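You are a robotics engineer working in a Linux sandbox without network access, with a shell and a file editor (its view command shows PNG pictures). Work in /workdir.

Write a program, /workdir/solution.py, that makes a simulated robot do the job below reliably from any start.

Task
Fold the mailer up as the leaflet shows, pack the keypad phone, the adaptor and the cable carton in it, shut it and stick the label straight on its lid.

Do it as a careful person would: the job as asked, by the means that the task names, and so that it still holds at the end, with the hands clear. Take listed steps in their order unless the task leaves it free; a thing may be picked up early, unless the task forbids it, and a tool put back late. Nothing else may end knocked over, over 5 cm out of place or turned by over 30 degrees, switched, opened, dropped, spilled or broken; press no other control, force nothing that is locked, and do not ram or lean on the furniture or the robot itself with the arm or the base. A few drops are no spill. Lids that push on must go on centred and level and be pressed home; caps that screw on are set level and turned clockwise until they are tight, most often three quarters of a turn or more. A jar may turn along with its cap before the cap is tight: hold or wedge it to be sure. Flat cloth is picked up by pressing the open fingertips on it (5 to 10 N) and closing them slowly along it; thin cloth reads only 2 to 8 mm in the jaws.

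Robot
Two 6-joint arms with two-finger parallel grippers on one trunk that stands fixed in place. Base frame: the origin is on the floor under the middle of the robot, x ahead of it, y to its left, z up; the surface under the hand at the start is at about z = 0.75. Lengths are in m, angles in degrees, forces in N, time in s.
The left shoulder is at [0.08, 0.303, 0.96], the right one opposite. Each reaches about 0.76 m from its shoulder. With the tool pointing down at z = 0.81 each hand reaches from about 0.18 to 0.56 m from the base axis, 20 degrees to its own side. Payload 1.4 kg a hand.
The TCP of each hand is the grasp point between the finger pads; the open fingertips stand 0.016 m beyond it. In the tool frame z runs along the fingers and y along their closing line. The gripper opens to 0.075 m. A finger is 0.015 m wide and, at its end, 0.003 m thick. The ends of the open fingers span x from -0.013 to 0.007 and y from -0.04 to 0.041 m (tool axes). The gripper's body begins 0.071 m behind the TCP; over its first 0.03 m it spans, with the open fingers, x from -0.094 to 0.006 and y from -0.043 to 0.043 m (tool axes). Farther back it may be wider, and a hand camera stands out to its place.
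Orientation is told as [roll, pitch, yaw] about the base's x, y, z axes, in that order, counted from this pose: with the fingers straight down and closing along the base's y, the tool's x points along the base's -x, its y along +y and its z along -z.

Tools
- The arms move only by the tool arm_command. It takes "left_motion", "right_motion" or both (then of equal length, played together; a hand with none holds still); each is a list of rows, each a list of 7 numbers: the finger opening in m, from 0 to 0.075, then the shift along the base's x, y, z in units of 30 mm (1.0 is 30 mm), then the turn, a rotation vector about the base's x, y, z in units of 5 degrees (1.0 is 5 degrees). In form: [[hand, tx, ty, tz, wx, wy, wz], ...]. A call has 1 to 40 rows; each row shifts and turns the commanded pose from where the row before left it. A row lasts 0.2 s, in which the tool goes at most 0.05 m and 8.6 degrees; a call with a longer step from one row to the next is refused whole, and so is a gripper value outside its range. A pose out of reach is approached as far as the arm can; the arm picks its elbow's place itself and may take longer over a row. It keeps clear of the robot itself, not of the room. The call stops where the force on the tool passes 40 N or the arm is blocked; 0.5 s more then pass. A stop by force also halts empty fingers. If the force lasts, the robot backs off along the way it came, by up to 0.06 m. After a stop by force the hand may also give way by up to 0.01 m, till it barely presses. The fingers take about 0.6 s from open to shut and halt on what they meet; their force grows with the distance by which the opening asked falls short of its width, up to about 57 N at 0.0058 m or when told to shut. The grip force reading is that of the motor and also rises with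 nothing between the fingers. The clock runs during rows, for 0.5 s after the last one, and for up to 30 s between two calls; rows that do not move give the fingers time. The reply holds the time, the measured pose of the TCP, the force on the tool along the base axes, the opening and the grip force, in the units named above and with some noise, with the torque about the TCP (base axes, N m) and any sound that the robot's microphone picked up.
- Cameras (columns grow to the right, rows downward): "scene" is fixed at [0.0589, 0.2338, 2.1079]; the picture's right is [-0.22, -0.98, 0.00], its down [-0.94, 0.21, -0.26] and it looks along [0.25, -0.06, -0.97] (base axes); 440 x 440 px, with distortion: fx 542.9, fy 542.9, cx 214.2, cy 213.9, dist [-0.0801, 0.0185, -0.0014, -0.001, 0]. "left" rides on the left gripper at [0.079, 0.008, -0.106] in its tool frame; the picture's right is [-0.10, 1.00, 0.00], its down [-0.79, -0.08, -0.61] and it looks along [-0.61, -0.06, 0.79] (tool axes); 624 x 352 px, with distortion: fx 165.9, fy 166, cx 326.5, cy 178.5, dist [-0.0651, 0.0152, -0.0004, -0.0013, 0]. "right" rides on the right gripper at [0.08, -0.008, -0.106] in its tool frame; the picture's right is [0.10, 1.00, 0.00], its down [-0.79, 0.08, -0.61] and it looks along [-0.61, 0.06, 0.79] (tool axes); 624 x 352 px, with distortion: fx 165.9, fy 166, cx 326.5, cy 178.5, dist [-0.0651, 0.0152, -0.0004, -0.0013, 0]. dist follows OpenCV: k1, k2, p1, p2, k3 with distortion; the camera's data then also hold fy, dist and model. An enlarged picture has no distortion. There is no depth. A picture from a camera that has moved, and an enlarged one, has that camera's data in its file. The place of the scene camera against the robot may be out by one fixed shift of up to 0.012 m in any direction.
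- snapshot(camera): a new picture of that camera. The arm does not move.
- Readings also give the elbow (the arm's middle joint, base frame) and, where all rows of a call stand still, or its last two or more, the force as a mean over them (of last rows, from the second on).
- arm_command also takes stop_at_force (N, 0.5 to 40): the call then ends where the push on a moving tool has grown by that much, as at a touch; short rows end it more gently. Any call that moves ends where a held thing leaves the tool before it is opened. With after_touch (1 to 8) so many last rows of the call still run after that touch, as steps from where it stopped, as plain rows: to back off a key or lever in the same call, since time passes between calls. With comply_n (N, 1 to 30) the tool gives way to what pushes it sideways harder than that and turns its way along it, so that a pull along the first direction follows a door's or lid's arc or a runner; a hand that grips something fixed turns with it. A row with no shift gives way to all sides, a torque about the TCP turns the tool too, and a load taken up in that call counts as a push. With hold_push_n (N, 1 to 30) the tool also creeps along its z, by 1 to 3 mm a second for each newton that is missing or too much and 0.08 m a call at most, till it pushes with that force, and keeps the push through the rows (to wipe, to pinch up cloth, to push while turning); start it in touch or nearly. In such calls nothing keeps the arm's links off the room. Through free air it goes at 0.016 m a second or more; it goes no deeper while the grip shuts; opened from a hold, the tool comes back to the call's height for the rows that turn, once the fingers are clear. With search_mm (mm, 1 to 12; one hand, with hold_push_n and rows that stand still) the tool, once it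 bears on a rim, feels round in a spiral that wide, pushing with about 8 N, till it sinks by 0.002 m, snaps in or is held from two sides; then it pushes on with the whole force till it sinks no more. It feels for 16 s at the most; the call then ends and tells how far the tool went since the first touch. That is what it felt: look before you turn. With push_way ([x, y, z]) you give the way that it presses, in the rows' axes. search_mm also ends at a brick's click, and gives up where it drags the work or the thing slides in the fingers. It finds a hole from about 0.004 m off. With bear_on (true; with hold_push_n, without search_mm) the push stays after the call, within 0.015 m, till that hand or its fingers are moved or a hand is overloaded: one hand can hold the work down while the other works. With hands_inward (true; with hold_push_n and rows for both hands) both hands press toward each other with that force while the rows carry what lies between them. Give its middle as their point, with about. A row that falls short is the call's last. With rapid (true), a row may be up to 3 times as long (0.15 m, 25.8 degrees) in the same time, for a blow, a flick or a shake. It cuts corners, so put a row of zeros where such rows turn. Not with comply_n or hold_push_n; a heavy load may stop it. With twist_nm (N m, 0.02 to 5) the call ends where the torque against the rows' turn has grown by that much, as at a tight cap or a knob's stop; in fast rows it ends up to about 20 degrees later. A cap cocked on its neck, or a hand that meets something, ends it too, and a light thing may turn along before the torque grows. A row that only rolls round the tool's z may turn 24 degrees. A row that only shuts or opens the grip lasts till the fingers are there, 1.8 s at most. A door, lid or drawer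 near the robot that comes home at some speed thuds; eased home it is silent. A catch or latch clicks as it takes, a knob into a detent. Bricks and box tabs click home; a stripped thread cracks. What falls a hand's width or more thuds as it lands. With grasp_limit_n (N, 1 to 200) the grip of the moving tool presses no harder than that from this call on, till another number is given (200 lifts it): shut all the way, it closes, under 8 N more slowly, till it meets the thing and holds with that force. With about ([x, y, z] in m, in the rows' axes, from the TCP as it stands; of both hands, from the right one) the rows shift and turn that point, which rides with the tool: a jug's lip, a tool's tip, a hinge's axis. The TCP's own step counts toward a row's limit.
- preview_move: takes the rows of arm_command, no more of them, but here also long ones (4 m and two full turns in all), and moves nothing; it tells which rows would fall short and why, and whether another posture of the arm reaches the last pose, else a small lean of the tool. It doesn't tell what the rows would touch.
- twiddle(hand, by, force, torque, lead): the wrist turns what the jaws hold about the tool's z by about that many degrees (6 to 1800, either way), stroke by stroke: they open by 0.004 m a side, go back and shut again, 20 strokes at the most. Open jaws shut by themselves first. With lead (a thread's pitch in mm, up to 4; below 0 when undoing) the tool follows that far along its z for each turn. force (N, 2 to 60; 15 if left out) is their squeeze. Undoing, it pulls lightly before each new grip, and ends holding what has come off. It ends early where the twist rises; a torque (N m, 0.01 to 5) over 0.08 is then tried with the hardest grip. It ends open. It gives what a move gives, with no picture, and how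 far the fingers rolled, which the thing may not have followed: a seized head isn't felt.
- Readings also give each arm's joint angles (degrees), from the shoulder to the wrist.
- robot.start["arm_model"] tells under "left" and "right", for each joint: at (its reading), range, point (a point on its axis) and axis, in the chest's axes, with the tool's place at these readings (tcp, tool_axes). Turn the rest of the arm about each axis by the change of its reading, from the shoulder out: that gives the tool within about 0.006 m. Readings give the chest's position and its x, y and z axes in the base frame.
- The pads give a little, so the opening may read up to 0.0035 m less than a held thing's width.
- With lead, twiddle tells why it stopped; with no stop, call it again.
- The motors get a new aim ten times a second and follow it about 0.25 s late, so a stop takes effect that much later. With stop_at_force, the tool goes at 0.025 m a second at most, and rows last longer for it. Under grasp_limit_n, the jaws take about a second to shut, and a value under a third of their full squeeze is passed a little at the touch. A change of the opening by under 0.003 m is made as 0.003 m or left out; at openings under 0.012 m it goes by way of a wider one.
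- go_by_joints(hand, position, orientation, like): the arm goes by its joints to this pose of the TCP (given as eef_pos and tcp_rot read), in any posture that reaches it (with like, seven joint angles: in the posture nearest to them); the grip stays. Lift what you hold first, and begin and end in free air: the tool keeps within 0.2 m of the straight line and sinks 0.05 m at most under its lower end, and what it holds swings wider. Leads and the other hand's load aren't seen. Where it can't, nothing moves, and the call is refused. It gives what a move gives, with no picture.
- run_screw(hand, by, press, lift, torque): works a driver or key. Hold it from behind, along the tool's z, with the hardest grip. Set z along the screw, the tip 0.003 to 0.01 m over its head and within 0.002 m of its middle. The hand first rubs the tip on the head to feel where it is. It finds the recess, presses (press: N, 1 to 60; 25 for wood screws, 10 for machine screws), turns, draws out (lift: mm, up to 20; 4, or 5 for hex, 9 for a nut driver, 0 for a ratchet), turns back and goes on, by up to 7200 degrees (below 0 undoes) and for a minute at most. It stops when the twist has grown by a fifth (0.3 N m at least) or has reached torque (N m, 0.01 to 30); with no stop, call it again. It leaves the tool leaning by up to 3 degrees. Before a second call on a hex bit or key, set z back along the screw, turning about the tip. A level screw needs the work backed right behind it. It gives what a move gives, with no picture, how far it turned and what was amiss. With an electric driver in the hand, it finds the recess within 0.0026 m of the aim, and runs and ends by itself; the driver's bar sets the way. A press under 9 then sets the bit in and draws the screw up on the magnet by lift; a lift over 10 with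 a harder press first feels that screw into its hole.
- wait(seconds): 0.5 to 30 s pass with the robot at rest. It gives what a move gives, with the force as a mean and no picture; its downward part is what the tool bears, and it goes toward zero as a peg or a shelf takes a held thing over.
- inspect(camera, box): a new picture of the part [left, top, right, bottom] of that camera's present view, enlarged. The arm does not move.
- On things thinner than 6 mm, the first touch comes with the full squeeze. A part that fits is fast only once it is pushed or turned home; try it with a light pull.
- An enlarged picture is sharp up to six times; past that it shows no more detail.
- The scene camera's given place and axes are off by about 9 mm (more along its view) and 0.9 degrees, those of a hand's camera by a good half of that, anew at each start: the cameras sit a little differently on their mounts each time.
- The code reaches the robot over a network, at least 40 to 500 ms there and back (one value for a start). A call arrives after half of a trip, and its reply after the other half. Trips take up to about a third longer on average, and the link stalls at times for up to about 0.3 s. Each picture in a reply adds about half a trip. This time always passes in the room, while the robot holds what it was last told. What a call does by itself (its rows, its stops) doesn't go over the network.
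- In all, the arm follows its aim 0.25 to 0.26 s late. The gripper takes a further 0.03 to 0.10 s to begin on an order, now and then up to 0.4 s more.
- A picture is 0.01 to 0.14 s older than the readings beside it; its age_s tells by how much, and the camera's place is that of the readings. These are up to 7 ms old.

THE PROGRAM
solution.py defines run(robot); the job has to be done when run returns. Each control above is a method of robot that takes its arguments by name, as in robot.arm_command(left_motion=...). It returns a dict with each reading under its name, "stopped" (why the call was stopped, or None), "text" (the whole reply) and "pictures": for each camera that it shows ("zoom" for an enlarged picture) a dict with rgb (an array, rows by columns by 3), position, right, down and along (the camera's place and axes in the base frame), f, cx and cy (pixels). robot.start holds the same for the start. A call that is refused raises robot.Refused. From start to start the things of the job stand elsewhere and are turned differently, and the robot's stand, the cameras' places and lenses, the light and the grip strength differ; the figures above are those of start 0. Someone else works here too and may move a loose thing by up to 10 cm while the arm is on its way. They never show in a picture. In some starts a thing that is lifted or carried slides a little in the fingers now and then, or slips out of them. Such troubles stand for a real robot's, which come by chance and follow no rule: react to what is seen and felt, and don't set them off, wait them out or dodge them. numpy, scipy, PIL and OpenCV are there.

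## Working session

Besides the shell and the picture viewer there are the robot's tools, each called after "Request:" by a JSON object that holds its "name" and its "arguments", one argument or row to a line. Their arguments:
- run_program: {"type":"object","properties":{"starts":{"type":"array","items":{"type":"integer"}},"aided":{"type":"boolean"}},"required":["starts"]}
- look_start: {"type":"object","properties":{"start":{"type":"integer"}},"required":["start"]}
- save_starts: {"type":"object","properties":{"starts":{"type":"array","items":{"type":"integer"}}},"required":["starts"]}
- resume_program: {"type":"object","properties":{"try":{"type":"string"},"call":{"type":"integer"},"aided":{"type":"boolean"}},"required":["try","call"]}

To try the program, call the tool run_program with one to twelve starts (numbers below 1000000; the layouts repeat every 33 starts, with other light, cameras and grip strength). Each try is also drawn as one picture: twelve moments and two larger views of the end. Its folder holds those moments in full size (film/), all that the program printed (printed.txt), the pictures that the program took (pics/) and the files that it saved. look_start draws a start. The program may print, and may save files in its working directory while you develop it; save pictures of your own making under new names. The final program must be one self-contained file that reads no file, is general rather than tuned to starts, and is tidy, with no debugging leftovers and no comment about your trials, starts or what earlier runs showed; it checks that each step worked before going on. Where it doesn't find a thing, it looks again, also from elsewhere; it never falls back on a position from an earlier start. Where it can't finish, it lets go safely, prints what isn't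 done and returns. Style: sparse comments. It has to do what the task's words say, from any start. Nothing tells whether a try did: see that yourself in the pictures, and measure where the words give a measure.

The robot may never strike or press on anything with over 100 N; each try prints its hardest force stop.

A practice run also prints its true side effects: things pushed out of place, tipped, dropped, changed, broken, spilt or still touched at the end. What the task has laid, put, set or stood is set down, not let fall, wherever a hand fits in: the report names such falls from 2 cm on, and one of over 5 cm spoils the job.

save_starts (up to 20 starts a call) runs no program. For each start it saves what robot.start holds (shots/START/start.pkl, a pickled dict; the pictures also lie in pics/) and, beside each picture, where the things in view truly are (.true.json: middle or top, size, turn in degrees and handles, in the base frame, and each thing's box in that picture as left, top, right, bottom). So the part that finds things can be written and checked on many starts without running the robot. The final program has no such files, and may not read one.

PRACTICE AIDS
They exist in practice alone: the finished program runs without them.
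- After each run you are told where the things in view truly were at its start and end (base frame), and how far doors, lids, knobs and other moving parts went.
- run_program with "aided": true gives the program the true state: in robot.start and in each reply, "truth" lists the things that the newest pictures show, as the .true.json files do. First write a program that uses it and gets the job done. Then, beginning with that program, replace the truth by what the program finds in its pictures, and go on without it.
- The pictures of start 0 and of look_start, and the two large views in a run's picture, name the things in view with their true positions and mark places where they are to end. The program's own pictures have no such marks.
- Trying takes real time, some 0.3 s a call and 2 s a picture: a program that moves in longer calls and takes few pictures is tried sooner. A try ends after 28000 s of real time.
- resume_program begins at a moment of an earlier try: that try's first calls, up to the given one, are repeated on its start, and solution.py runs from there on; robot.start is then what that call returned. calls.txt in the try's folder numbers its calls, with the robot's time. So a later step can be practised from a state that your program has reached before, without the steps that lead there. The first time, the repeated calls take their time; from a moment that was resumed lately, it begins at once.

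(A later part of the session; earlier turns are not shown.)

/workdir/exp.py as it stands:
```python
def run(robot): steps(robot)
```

```bash
cd /workdir && cat dev.py build.sh tools/smoke.py tools/smoke_stubs.py
```

```text
# ---------------- development only ----------------
import base64, pickle, zlib, traceback
import time, builtins
np.set_printoptions(precision=3, suppress=True, linewidth=200)
_log = open('log.txt', 'w')


def print(*a, **k):
    builtins.print(*a, **k, file=_log, flush=True)


Top = Job
while Top.__subclasses__(): Top = Top.__subclasses__()[0]


def freeze(o):
    if isinstance(o, Job): return ('@', 'Job', freeze(vars(o)))
    if isinstance(o, Spy): return ('@spy',)
    if isinstance(o, dict): return {k: freeze(v) for k, v in o.items() if k not in ('pictures', 'truth', 'text')}
    if isinstance(o, list): return [freeze(v) for v in o]
    if type(o).__name__ in ('Rig', 'Arm', 'Pose', 'Frame', 'Eyes', 'View', 'Mailer', 'Job', 'Thing', 'Room', 'Map'):
        d = {k: v for k, v in vars(o).items() if not (type(o).__name__ == 'Eyes' and k == 'rig') and k not in ('log', 'hue')}
        if 'rgb' in d: d['rgb'] = None
        if type(o).__name__ == 'Map': d = {k: d[k] for k in ('x', 'y', 'cell')}
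        return ('@', type(o).__name__, freeze(d))
    return o


def thaw(o, spy):
    if isinstance(o, tuple) and len(o) and isinstance(o[0], str) and o[0] == '@spy': return spy
    if isinstance(o, tuple) and len(o) and isinstance(o[0], str) and o[0] == '@':
        x = object.__new__(Top if o[1] == "Job" else globals()[o[1]]); vars(x).update(thaw(o[2], spy))
        if o[1] == 'Pose' and 'push' in vars(x): x.load = np.r_[x.push, cross(TIP * x.R[:, 2], x.push)]
        return x
    if isinstance(o, dict): return {k: thaw(v, spy) for k, v in o.items()}
    if isinstance(o, list): return [thaw(v, spy) for v in o]
    return o


class Spy:
    def __init__(s, robot):
        s.r = robot; s.start = robot.start; s.Refused = robot.Refused; s.n = 0; s.parts = {}; s.seen = []; s.note(robot.start)
        s.job = None; s.fmax = 0

    def note(s, r):
        s.clock = r.get('clock') or getattr(s, 'clock', 0)
        for t in r.get('truth') or []: s.parts[t['name']] = t
        if r.get('truth'): s.seen = [t['name'] for t in r['truth']]

    def __getattr__(s, name):
        f = getattr(s.r, name)

        def call(**k):
            r = f(**k); s.n += 1; s.note(r)
            if r['stopped']: print('  [%d] STOP' % s.n, r['stopped'][:200], r.get('left_contact_force'), r.get('right_contact_force'))
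            for l in r['text'].split('\n'):
                if name == 'arm_command' and l.strip() and not l.startswith(('clock', 'left_', 'right_', 'chest', 'left joints', 'right joints', 'stops so far', 'stopped in')): print('  [%d] >>' % s.n, l[:220])
            return r
        return call


SPY = None
ONLY = []


def ckpt(name):
    pickle.dump((SPY.n, freeze(SPY.job), SPY.parts), open('ck_%s.pkl' % name, 'wb')); print('== ckpt', name, 'call', SPY.n)


def say(tag='', *hands):
    s, j = SPY, SPY.job
    f = j.mailer.frame; out = '%d %s' % (s.n, tag)
    for h in hands:
        a = j.rig.arm[h]
        out += ' %s%s F%s w%.0f' % (h[0].upper(), np.round(f.into(a.actual.point()) * 1000).astype(int), np.round(a.force @ f.R).astype(int), a.reading.w * 1000) + (' g%.0f' % j.rig.reply[h + '_grasp_force'] if j.rig.reply[h + '_grasp_force'] > 2 and a.reading.w > .001 else '')
    if 'mailer' in s.parts:
        m = s.parts['mailer']
        out += ' m%s %.0f' % (np.round(f.into(m['centre']) * 1000).astype(int), wrap(m['yaw'] + 90 - f.yaw)) + (' t%.0f' % m['tilt'] if m['tilt'] else '')
        out += ' ' + ' '.join('%s=%.0f' % (''.join(x[0] for x in n.split()[1:]) + ('g' if 'wing' in n else ''), s.parts[n]['now']) for n in sorted(s.seen) if 'now' in s.parts[n] and abs(s.parts[n]['now']) > 1.4 and (not ONLY or any(o in n for o in ONLY)))
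    print(out.replace('[ ', '[').replace('[ ', '[').replace('   ', ' ').replace('  ', ' '))


def zoom(c=(0, 0, 0.03), r=0.17):
    return SPY.job.eyes.overview(SPY.job.mailer.frame.out(c), r)


def begin(robot):
    global SPY
    SPY = Spy(robot)
    if STATE:
        SPY.n, frozen, parts = pickle.loads(zlib.decompress(base64.b64decode(STATE)))
        SPY.parts = parts | SPY.parts
        SPY.job = thaw(frozen, SPY); SPY.job.eyes.rig = SPY.job.rig; SPY.job.arm = SPY.job.rig.arm
        if not hasattr(SPY.job.eyes, 'tones'): SPY.job.eyes.tones = {c: View(p).tone() for c, p in robot.start['pictures'].items()}
    else:
        SPY.job = Top(SPY)
    return SPY.job


def cheat(gauge=(0.010, -0.002)):
    m = SPY.parts['mailer']; j = SPY.job
    j.mailer = Mailer(Frame(m['centre'][0] - gauge[0], m['centre'][1] - gauge[1], wrap(m['yaw'] + 90)), j.mailer.folds)


import sys
QUIET = [False]
_move = Rig.move


def _logged(self, *a, **k):
    ok = _move(self, *a, **k)
    f = sys._getframe(1)
    while f.f_code.co_name in ('nudge', '<lambda>', 'go'): f = f.f_back
    if not QUIET[0] and f.f_code.co_name not in ('park', 'calibrate'):
        say('%s+%d' % (f.f_code.co_name[:9], f.f_lineno - f.f_code.co_firstlineno), *[h for h in HANDS if h in k])
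    return ok


Rig.move = _logged


_track = Job.track


def _tracked(self, *a, **k):
    r = _track(self, *a, **k); f = self.frame
    print('   track', np.round(f.o[:2] * 1000), '%.1f' % f.yaw, {n: round(self.mailer.folds[n]) for n in a}, r); say('seen')
    return r


Job.track = _tracked


def watch(cls, name, show=None):
    f = getattr(cls, name)

    def g(self, *a, **k):
        r = f(self, *a, **k)
        print('   .%s' % name, *(show(self, r, *a) if show else [r])); return r
    setattr(cls, name, g)


def true_of(name, frame=None):
    t = SPY.parts.get(name)
    if not t: return '-'
    m = SPY.parts['mailer']; f = SPY.job.frame
    if frame == 'box':
        F = Frame(*m['centre'][:2], m['yaw'] + 90); return '%s %.0f t%.0f' % (np.round(F.into(t['centre']) * 1000).astype(int), wrap(t['yaw'] + 90 - F.yaw), t['tilt'])
    return '%s %.0f t%.0f' % (np.round(frame.into(t['centre']) * 1000).astype(int), wrap(t['yaw'] + 90 - frame.yaw, 180), t['tilt'])


def P3(f): return '(%.3f %.3f %.0f)' % tuple(f.place if isinstance(f, Frame) else f)


watch(Job, 'find_blank', lambda j, r: [P3(j.frame), true_of('mailer', j.frame)])
watch(Job, 'calibrate', lambda j, r, *a: [np.round(r, 1), P3(j.frame), true_of('mailer', j.frame)])
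watch(Job, 'measure', lambda j, r, *a: [{n: round(float(r[0].folds[n]), 1) for n in a}, '%.2f' % r[1], P3(r[0].frame), [SPY.parts.get('mailer %s' % n, {}).get('now') for n in ('back wall', 'lid')]])
watch(Thing, 'in_place')
watch(Rig, 'previews')
_match = match_shape
MEAS = []


def match_shape(view, mailer, names, span, turn):
    d = {k: v for k, v in vars(view).items() if k not in ('log', 'hue', 'rgb')}
    MEAS.append((SPY.n, cv2.imencode('.png', view.rgb[..., ::-1])[1], d, SPY.job.eyes.tones['scene'], mailer.frame.place, dict(mailer.folds), names, span, dict(SPY.parts)))
    pickle.dump(MEAS[-1], open('meas_%03d.pkl' % SPY.n, 'wb'))
    return _match(view, mailer, names, span, turn)


watch(Room, 'plan', lambda j, r, *a: ['%.1f' % r[0], *map(P3, r[1].values()), [t.name for t in r[3]], 'edge %.3f' % j.edge])
watch(Packer, 'spot', lambda j, r, t, *a: [t.name, r and P3(r), r and true_of(t.name, r)])
watch(Packer, 'pick', lambda j, r, t, *a: [r, t.name, a, 'w%.0f' % (1000 * j.arm['left'].reading.w)])
watch(Packer, 'set_down', lambda j, r, t, fr, *a: [r, t.name, P3(fr[-1]), true_of(t.name, fr[-1])])
watch(Packer, 'pack', lambda j, r, t: [t.name, true_of(t.name, 'box')])
watch(Folder, 'pry_front')
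watch(Labeller, 'find_label', lambda j, r: [P3(j.label), true_of('label', j.label)])
watch(Labeller, 'pinch_label', lambda j, r: [r, P3(j.label), true_of('label', j.label), j.squeeze('right'), j.arm['right'].reading.w])
watch(Labeller, 'peel_label', lambda j, r, z: [r, true_of('label', j.label), j.squeeze('right')])
watch(Labeller, 'lay_label', lambda j, r, z: [true_of('label', 'box')])
watch(Labeller, 'press_label', lambda j, r, *z: [true_of('label', 'box')])


def now(n): return SPY.parts.get('mailer ' + n, {}).get('now', np.nan)


FAILED = {
    'fold_ends': lambda: now('back wall') < 60 or now('front wall') < 25,
    'fold_left_ears': lambda: min(now('left back ear'), now('left front ear')) < 80,
    'fold_right_ears': lambda: min(now('right back ear'), now('right front ear')) < 80,
    'fold_left_side': lambda: now('left outer wall') < 85,
    'fold_right_side': lambda: now('right outer wall') < 85,
    'shut': lambda: now('lid') < 70,
}


def steps(robot, first=None, last=None):
    j = begin(robot); t0 = time.time(); names = [s.__name__ for s in j.steps()]; res = 'all steps'
    for step in j.steps()[names.index(first) if first else 0:names.index(last) + 1 if last else None]:
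        try: step()
        except Exception:
            print('#### FAIL', step.__name__, traceback.format_exc()[-700:]); res = 'exception in ' + step.__name__; break
        print('####', step.__name__, 'call', SPY.n, 't=%.0f' % SPY.clock, 'real %.0f' % (time.time() - t0)); say('####'); ckpt(step.__name__)
        if FAILED.get(step.__name__, bool)(): print('#### ABORT', step.__name__); res = 'bad after ' + step.__name__; break
    builtins.print(res)
    if res != 'all steps' and 'label' not in res and j.room and not last:
        try:
            j.stand_clear(); j.find_label(); z = j.pinch_label(); z and j.peel_label(z)
        except Exception: print('#### extra', traceback.format_exc()[-500:])
    return j
#!/bin/bash
# build.sh final | build.sh [run# ckptname]
cd /workdir
if [ "$1" = final ]; then cat src/*.py > solution.py; python3 -m py_compile solution.py; exit; fi
python3 - "$@" <<'P'
import sys,glob,base64,zlib,pickle
st=''
if len(sys.argv)>2:
    run=sorted(glob.glob("/workdir/runs/"+(sys.argv[1] if "_" in sys.argv[1] else "%03d_*"%int(sys.argv[1]))))[-1]
    raw=open(run+'/ck_%s.pkl'%sys.argv[2],'rb').read(); st=base64.b64encode(zlib.compress(raw)).decode()
    print('resume',run.split('/')[-1],'call',pickle.loads(raw)[0])
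src=''.join(open(f).read() for f in sorted(glob.glob('/workdir/src/*.py')))
open('/workdir/solution.py','w').write(src+open('/workdir/dev.py').read()+'\nSTATE=%r\n'%st+open('/workdir/exp.py').read())
P
python3 -m py_compile solution.py
"""Runs solution.py (dev build) against a kinematic fake robot: catches Python errors only."""
import sys, os, pickle, copy, time, builtins
import numpy as np
from scipy.spatial.transform import Rotation as Rot
os.makedirs('/tmp/smoke', exist_ok=True); os.chdir('/tmp/smoke')
G = {'__name__': 'solution'}
exec(compile(open('/workdir/solution.py').read(), 'solution.py', 'exec'), G)
RUN = '/workdir/runs/' + (sys.argv[1] if len(sys.argv) > 1 else '087_start131'); N = int(RUN.split('start')[1]) % 33
START = pickle.load(open('/workdir/shots/%d/start.pkl' % N, 'rb'))
import json, glob, cv2
def load(f): return json.load(open(f[:-4] + '.json')) | {'rgb': cv2.imread(f)[..., ::-1].copy()}
START['pictures']['scene'] = load(sorted(glob.glob(RUN + '/pics/*_scene.png'))[1])
class Fake:
    class Refused(Exception): pass
    def __init__(s):
        s.start = dict(START); s.t = 0.0
        s.truth = json.load(open(glob.glob('/workdir/shots/%d/pics/*scene.true.json' % N)[0]))
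        s.truth = s.truth if isinstance(s.truth, list) else list(s.truth.values())[0]
        s.start['truth'] = s.truth
        s.arm = {h: G['Arm'](h, START) for h in G['HANDS']}
        s.pose = {h: copy.deepcopy(a.reading) for h, a in s.arm.items()}; s.first = dict(s.pose); s.rows = 0; s.calls = 0; s.pics = 0
    def reply(s, **k):
        r = dict(clock=s.t, stopped=None, text='clock: 0\nheard: click, click' if s.clicking else 'clock: 0', pictures={}, truth=s.truth)
        for h, a in s.arm.items():
            p = s.pose[h]; a.q, miss = a.inverse(p, a.q)
            r[h + '_eef_pos'] = p.p.tolist(); r[h + '_tcp_rot'] = Rot.from_matrix(p.R @ G['DOWN']).as_euler('xyz', degrees=True).tolist()
            r[h + '_width'] = max(p.w, s.width); q = np.zeros(7); q[a.JOINTS] = np.degrees(a.q); r[h + '_joint angles'] = q.tolist()
            r[h + '_contact_force'] = [0, 0, 0]; r[h + '_grasp_force'] = 20.0; r[h + '_torque'] = [0, 0, 0]
        return r | k
    clicking = False; width = 0.003
    def arm_command(s, **k):
        s.calls += 1; n = set()
        s.clicking = k.get('grasp_limit_n') == 8
        for h in s.arm:
            rows = k.get(h + '_motion')
            if rows is None: continue
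            json.dumps(rows, allow_nan=False); assert 1 <= len(rows) <= 40; n.add(len(rows))
            for w, *d in rows:
                d = np.array(d); assert 0 <= w <= .075 and np.linalg.norm(d[:3]) * .03 <= .05 and np.linalg.norm(d[3:]) * 5 <= 8.6
                p = s.pose[h]; s.pose[h] = G['Pose'](p.p + .03 * d[:3], G['expm'](np.radians(5 * d[3:])) @ p.R, w)
                s.arm[h].q, _ = s.arm[h].inverse(s.pose[h], s.arm[h].q)
        assert len(n) == 1; s.rows += max(n); s.t += .2 * max(n) + .8
        return s.reply()
    def preview_move(s, **k): return dict(text='ok', stopped=None)
    def wait(s, seconds): s.t += seconds; return s.reply()
    def pic(s, camera):
        p = dict(START['pictures'][camera])
        if camera in s.arm:
            a, b = s.first[camera], s.pose[camera]; T = b.R @ a.R.T
            p['position'] = b.p + T @ (np.array(p['position']) - a.p)
            for k in ('right', 'down', 'along'): p[k] = T @ np.array(p[k])
        return p
    def snapshot(s, camera): s.pics += 1; s.t += .5; return s.reply(pictures={camera: s.pic(camera)})
    def inspect(s, camera, box):
        s.pics += 1; s.t += .5; p = s.pic(camera); l, t, r, b = box; H, W = p['rgb'].shape[:2]
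        assert 0 <= l < r <= W and 0 <= t < b <= H, box
        k = max(H, W) / max(r - l, b - t)
        p['rgb'] = cv2.resize(p['rgb'][t:b, l:r], None, fx=k, fy=k); p['f'] *= k; p['fy'] = p.get('fy', p['f'] / k) * k
        p['cx'] = (p['cx'] - l + .5) * k - .5; p['cy'] = (p['cy'] - t + .5) * k - .5
        return s.reply(pictures={'zoom': p})
def force(owner, name, result, run=True):
    f = owner[name] if isinstance(owner, dict) else getattr(owner, name)
    def g(*a, **k):
        try: r = f(*a, **k) if run else None
        except G['Trouble']: r = None
        return result(r, *a, **k)
    owner.__setitem__(name, g) if isinstance(owner, dict) else setattr(owner, name, g)
exec(open('/workdir/tools/smoke_stubs.py').read())
robot = Fake(); t0 = time.time()
G['run'](robot)
print('calls', robot.calls, 'rows', robot.rows, 'pics', robot.pics, 'sim t %.0f' % robot.t, 'real %.0f' % (time.time() - t0))
if os.path.exists('log.txt'): os.system('grep -E -A12 "#### (FAIL|extra)" log.txt; grep "^#### " log.txt')
Job, Packer, Thing, Mailer, Frame, Worker, Eyes = (G[n] for n in 'Job Packer Thing Mailer Frame Worker Eyes'.split())
if 'FAILED' in G: G['FAILED'].clear()
force(Job, 'measure', lambda r, j, *n, **k: (Mailer(j.frame, j.mailer.folds | ({'back': 87} if j.mailer.folds['back'] > 50 else {})), .9))
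force(Eyes, 'calibrate', lambda r, e, s, t, m: (m, np.zeros(3)), run=False)
_find = Job.find_blank
def find(j):
    if j.room is None: _find(j)
Job.find_blank = find
def dragged(r, j, frames):
    if r: j.mailer.frame = frames[-1]
    return r
force(Job, 'drag', dragged)
force(Thing, 'in_place', lambda r, *a: True)
force(Packer, 'holds', lambda r, *a: True)
force(Packer, 'spot', lambda r, j, t, *a: t.frame or r)
_fit = G['fit_label']
G['fit_label'] = lambda view, frame, z, spread, reaches: _fit(view, frame, z, spread, reaches) if len(reaches) == 3 else (frame, z, 1.0)
```

```bash
cd /workdir && for d in runs/088_*; do echo "== $d: $(cat $d/printed.txt | head -1)"; grep -E "STOP|out of reach" $d/log.txt | cut -c1-150 | head -8; done
```

```text
== runs/088_start1: bad after fold_left_ears
  [148] STOP stopped in row 3 (right hand): the held thing left the tool; the commanded pose is now the measured one [-0.3, 0.8, -0.2] [-1.4, 0.3, 0.5
  [178] STOP stopped in row 3 (right hand): the held thing left the tool; the commanded pose is now the measured one [0.8, 0.2, 1.3] [-0.3, 0.0, 0.2]
  [262] STOP stopped in row 2 (left hand): the arm was blocked (hand on something outside); the commanded pose is now the measured one [1.7, -0.6, 0.7
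  [269] >> right hand out of reach, approached as far as the arm can: row 3 (row 3: the arm would meet the robot's body; short by 0.015 m and 0.0 degr
  [270] >> right hand out of reach, approached as far as the arm can: row 1 (row 1: the arm would meet the robot's body; short by 0.01 m and 0.0 degre
  [271] >> right hand out of reach, approached as far as the arm can: row 2 (row 2: the arm would meet the robot's body; short by 0.004 m and 1.0 degr
== runs/088_start10: all steps
  [436] STOP stopped in row 4 (right hand): the held thing left the tool; the commanded pose is now the measured one [0.8, 0.1, 0.7] [0.1, -0.6, -0.3]
  [537] STOP stopped in row 4 (left hand): the force on the tool passed its limit at 40 N (the readings are from after the stop); the commanded pose i
== runs/088_start12: all steps
  [561] STOP stopped in row 19 (left hand): the force on the tool passed its limit at 40 N (the readings are from after the stop); the commanded pose 
  [564] STOP stopped in row 3 (left hand): the force on the tool passed its limit at 40 N (the readings are from after the stop); the commanded pose i
== runs/088_start13: bad after fold_left_ears
  [142] >> right hand out of reach, approached as far as the arm can: row 3 (row 3: the arm would meet the robot's body; short by 0.011 m and 0.0 degr
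  [143] >> right hand out of reach, approached as far as the arm can: row 1 (row 1: the arm would meet the robot's body; short by 0.012 m and 1.0 degr
== runs/088_start131: all steps
  [426] STOP stopped in row 4 (right hand): the held thing left the tool; the commanded pose is now the measured one [0.6, -0.2, 0.3] [-0.1, 0.3, -1.7
  [523] STOP stopped in row 4 (left hand): the force on the tool passed its limit at 40 N (the readings are from after the stop); the commanded pose i
  [530] STOP stopped in row 3 (left hand): the force on the tool passed its limit at 40 N (the readings are from after the stop); the commanded pose i
  [532] STOP stopped in row 3 (left hand): the force on the tool passed its limit at 40 N (the readings are from after the stop); the commanded pose i
== runs/088_start17: exception in fold_left_side
== runs/088_start22: exception in pack_all
    raise Trouble(f"the {thing.name} is out of reach")
<run_path>.Trouble: the cable carton is out of reach
== runs/088_start3: bad after shut
== runs/088_start4: bad after fold_ends
  [241] STOP stopped in row 3 (right hand): the held thing left the tool; the commanded pose is now the measured one [0.6, -0.4, 0.7] [-1.1, 0.1, -0.3
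  [266] STOP stopped in row 2 (left hand): the force on the tool passed its limit at 41 N (the readings are from after the stop); the commanded pose i
== runs/088_start6: exception in survey
== runs/088_start7: exception in fold_left_side
  [303] STOP stopped in row 2 (left hand): the force on the tool passed its limit at 40 N (the readings are from after the stop); the commanded pose i
  [307] STOP stopped in row 3 (left hand): the force on the tool passed its limit at 43 N (the readings are from after the stop); the commanded pose i
  [308] STOP stopped in row 9 (left hand): the force on the tool passed its limit at 40 N (the readings are from after the stop); the commanded pose i
== runs/088_start8: exception in pack_all
    raise Trouble(f"the {thing.name} is out of reach")
<run_path>.Trouble: the cable carton is out of reach
```

```bash
cd /workdir && cat tools/t_track.py tools/ck.py tools/meas.py; cat tools/ed.py
```

```text
exec(open('/workdir/tools/meas.py').read())
import os
def cases(pattern='088_start*'):
    for d in sorted(glob.glob('/workdir/runs/'+pattern)):
        marks=[(int(l.split()[3]),l.split()[1]) for l in open(d+'/log.txt') if l.startswith('#### ') and l.split()[2:3]==['call']]
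        last=None
        for f in sorted(glob.glob(d+'/meas_*.pkl')):
            n=int(f[-7:-4]); stage=next((s for k,s in marks if k>=n),'after')
            yield d.split('start')[1],n,stage,f
def truth_frame(parts):
    m=parts['mailer']; return Frame(*m['centre'][:2],wrap(m['yaw']+90))
def nows(parts): return {k[7:]:v['now'] for k,v in parts.items() if 'now' in v}
def meas(v,m,names,span):
    rough=match_shape(v,m,names,span,400*span)
    x,_,share=fit_outline(lambda x:([v],rough.varied(x,names)),vec(.02,.02,.1,*[.2]*len(names)),(8,5,3,3))
    return rough,rough.varied(x,names),share
GAUGE={}
def gauge(s,pattern='088'):
    if s not in GAUGE:
        f=next(f for a,n,st,f in cases(pattern+'_start'+s)); v,m,names,span,parts=load_meas(f)
        got=meas(v,m,names,span)[1]; T=truth_frame(parts); GAUGE[s]=T.place-got.frame.place
    return GAUGE[s]
def true_mailer(s,m,parts,pattern='088'):
    return Mailer(Frame(*(truth_frame(parts).place-gauge(s,pattern))),m.folds)
exec(open('/workdir/tools/meas.py').read())
class Spy: pass
Top=Worker
_d=open('/workdir/dev.py').read(); exec(_d[_d.index('def thaw'):_d.index('class Spy')])
LOG=[]
def fake_move(self, step=0.02, turn=6.0, rest=0, options=None, **paths):
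    for h,p in paths.items():
        a=self.arm[h]
        for pose in (list(p) if isinstance(p,(list,tuple)) else [p]):
            n=max(1,int(np.linalg.norm(pose.p-a.aim.p)/.02),int(np.degrees(np.linalg.norm(logm(pose.R@a.aim.R.T)))/8)); a0=a.aim
            for i in range(n):
                mid=a0.towards(pose,(i+1)/n); a.q,miss=a.inverse(mid,a.q); LOG.append((h,mid,a.q,miss))
            a.aim=pose; a.reading=a.corrected(pose,a.q,-1)
    return True
Rig.move=fake_move; Rig.previews=lambda *a:True
def load_ck(run,name):
    n,frozen,parts=pickle.load(open('/workdir/runs/%s/ck_%s.pkl'%(run,name),'rb'))
    j=thaw(frozen,None); j.eyes.rig=j.rig; j.arm=j.rig.arm; return j,parts
exec(open('/workdir/tools/env.py').read())
def load_meas(f):
    n,png,d,tone,place,folds,names,span,parts=pickle.load(open(f,'rb'))
    rgb=cv2.imdecode(png,1)[...,::-1].copy()
    v=View(dict(rgb=rgb,position=d['o'],right=d['R'][:,0],down=d['R'][:,1],along=d['R'][:,2],f=d['f'][0],fy=d['f'][1],cx=d['c'][0],cy=d['c'][1],dist=d['dist']),tone)
    return v,Mailer(Frame(*place),folds),names,span,parts
def draw(v,m,k=2,col=(0,255,255),crop=None):
    im=cv2.resize(v.rgb[...,::-1],None,fx=k,fy=k,interpolation=cv2.INTER_CUBIC)
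    if m is not None:
        for P in m.polygons().values(): cv2.polylines(im,[np.round(((v.project(P)+.5)*k-.5)*8).astype(np.int32)],True,col,1,cv2.LINE_AA,3)
    return im
def cut(im,v,c,r,k=2):
    x,y=(v.project(c)*k).astype(int); im=np.pad(im,((r,r),(r,r),(0,0))); return im[y:y+2*r,x:x+2*r]
def tile(ims,cols,name='a'):
    ims=list(ims)
    while len(ims)%cols: ims.append(ims[0]*0)
    cv2.imwrite(f'/workdir/view/{name}.png',np.vstack([np.hstack(ims[i:i+cols]) for i in range(0,len(ims),cols)]))
class Ed:
    def __init__(s,p): s.p='/workdir/'+p; s.s=open(s.p).read()
    def __call__(s,a,b):
        assert s.s.count(a)==1,(s.s.count(a),a)
        s.s=s.s.replace(a,b); open(s.p,'w').write(s.s)
```

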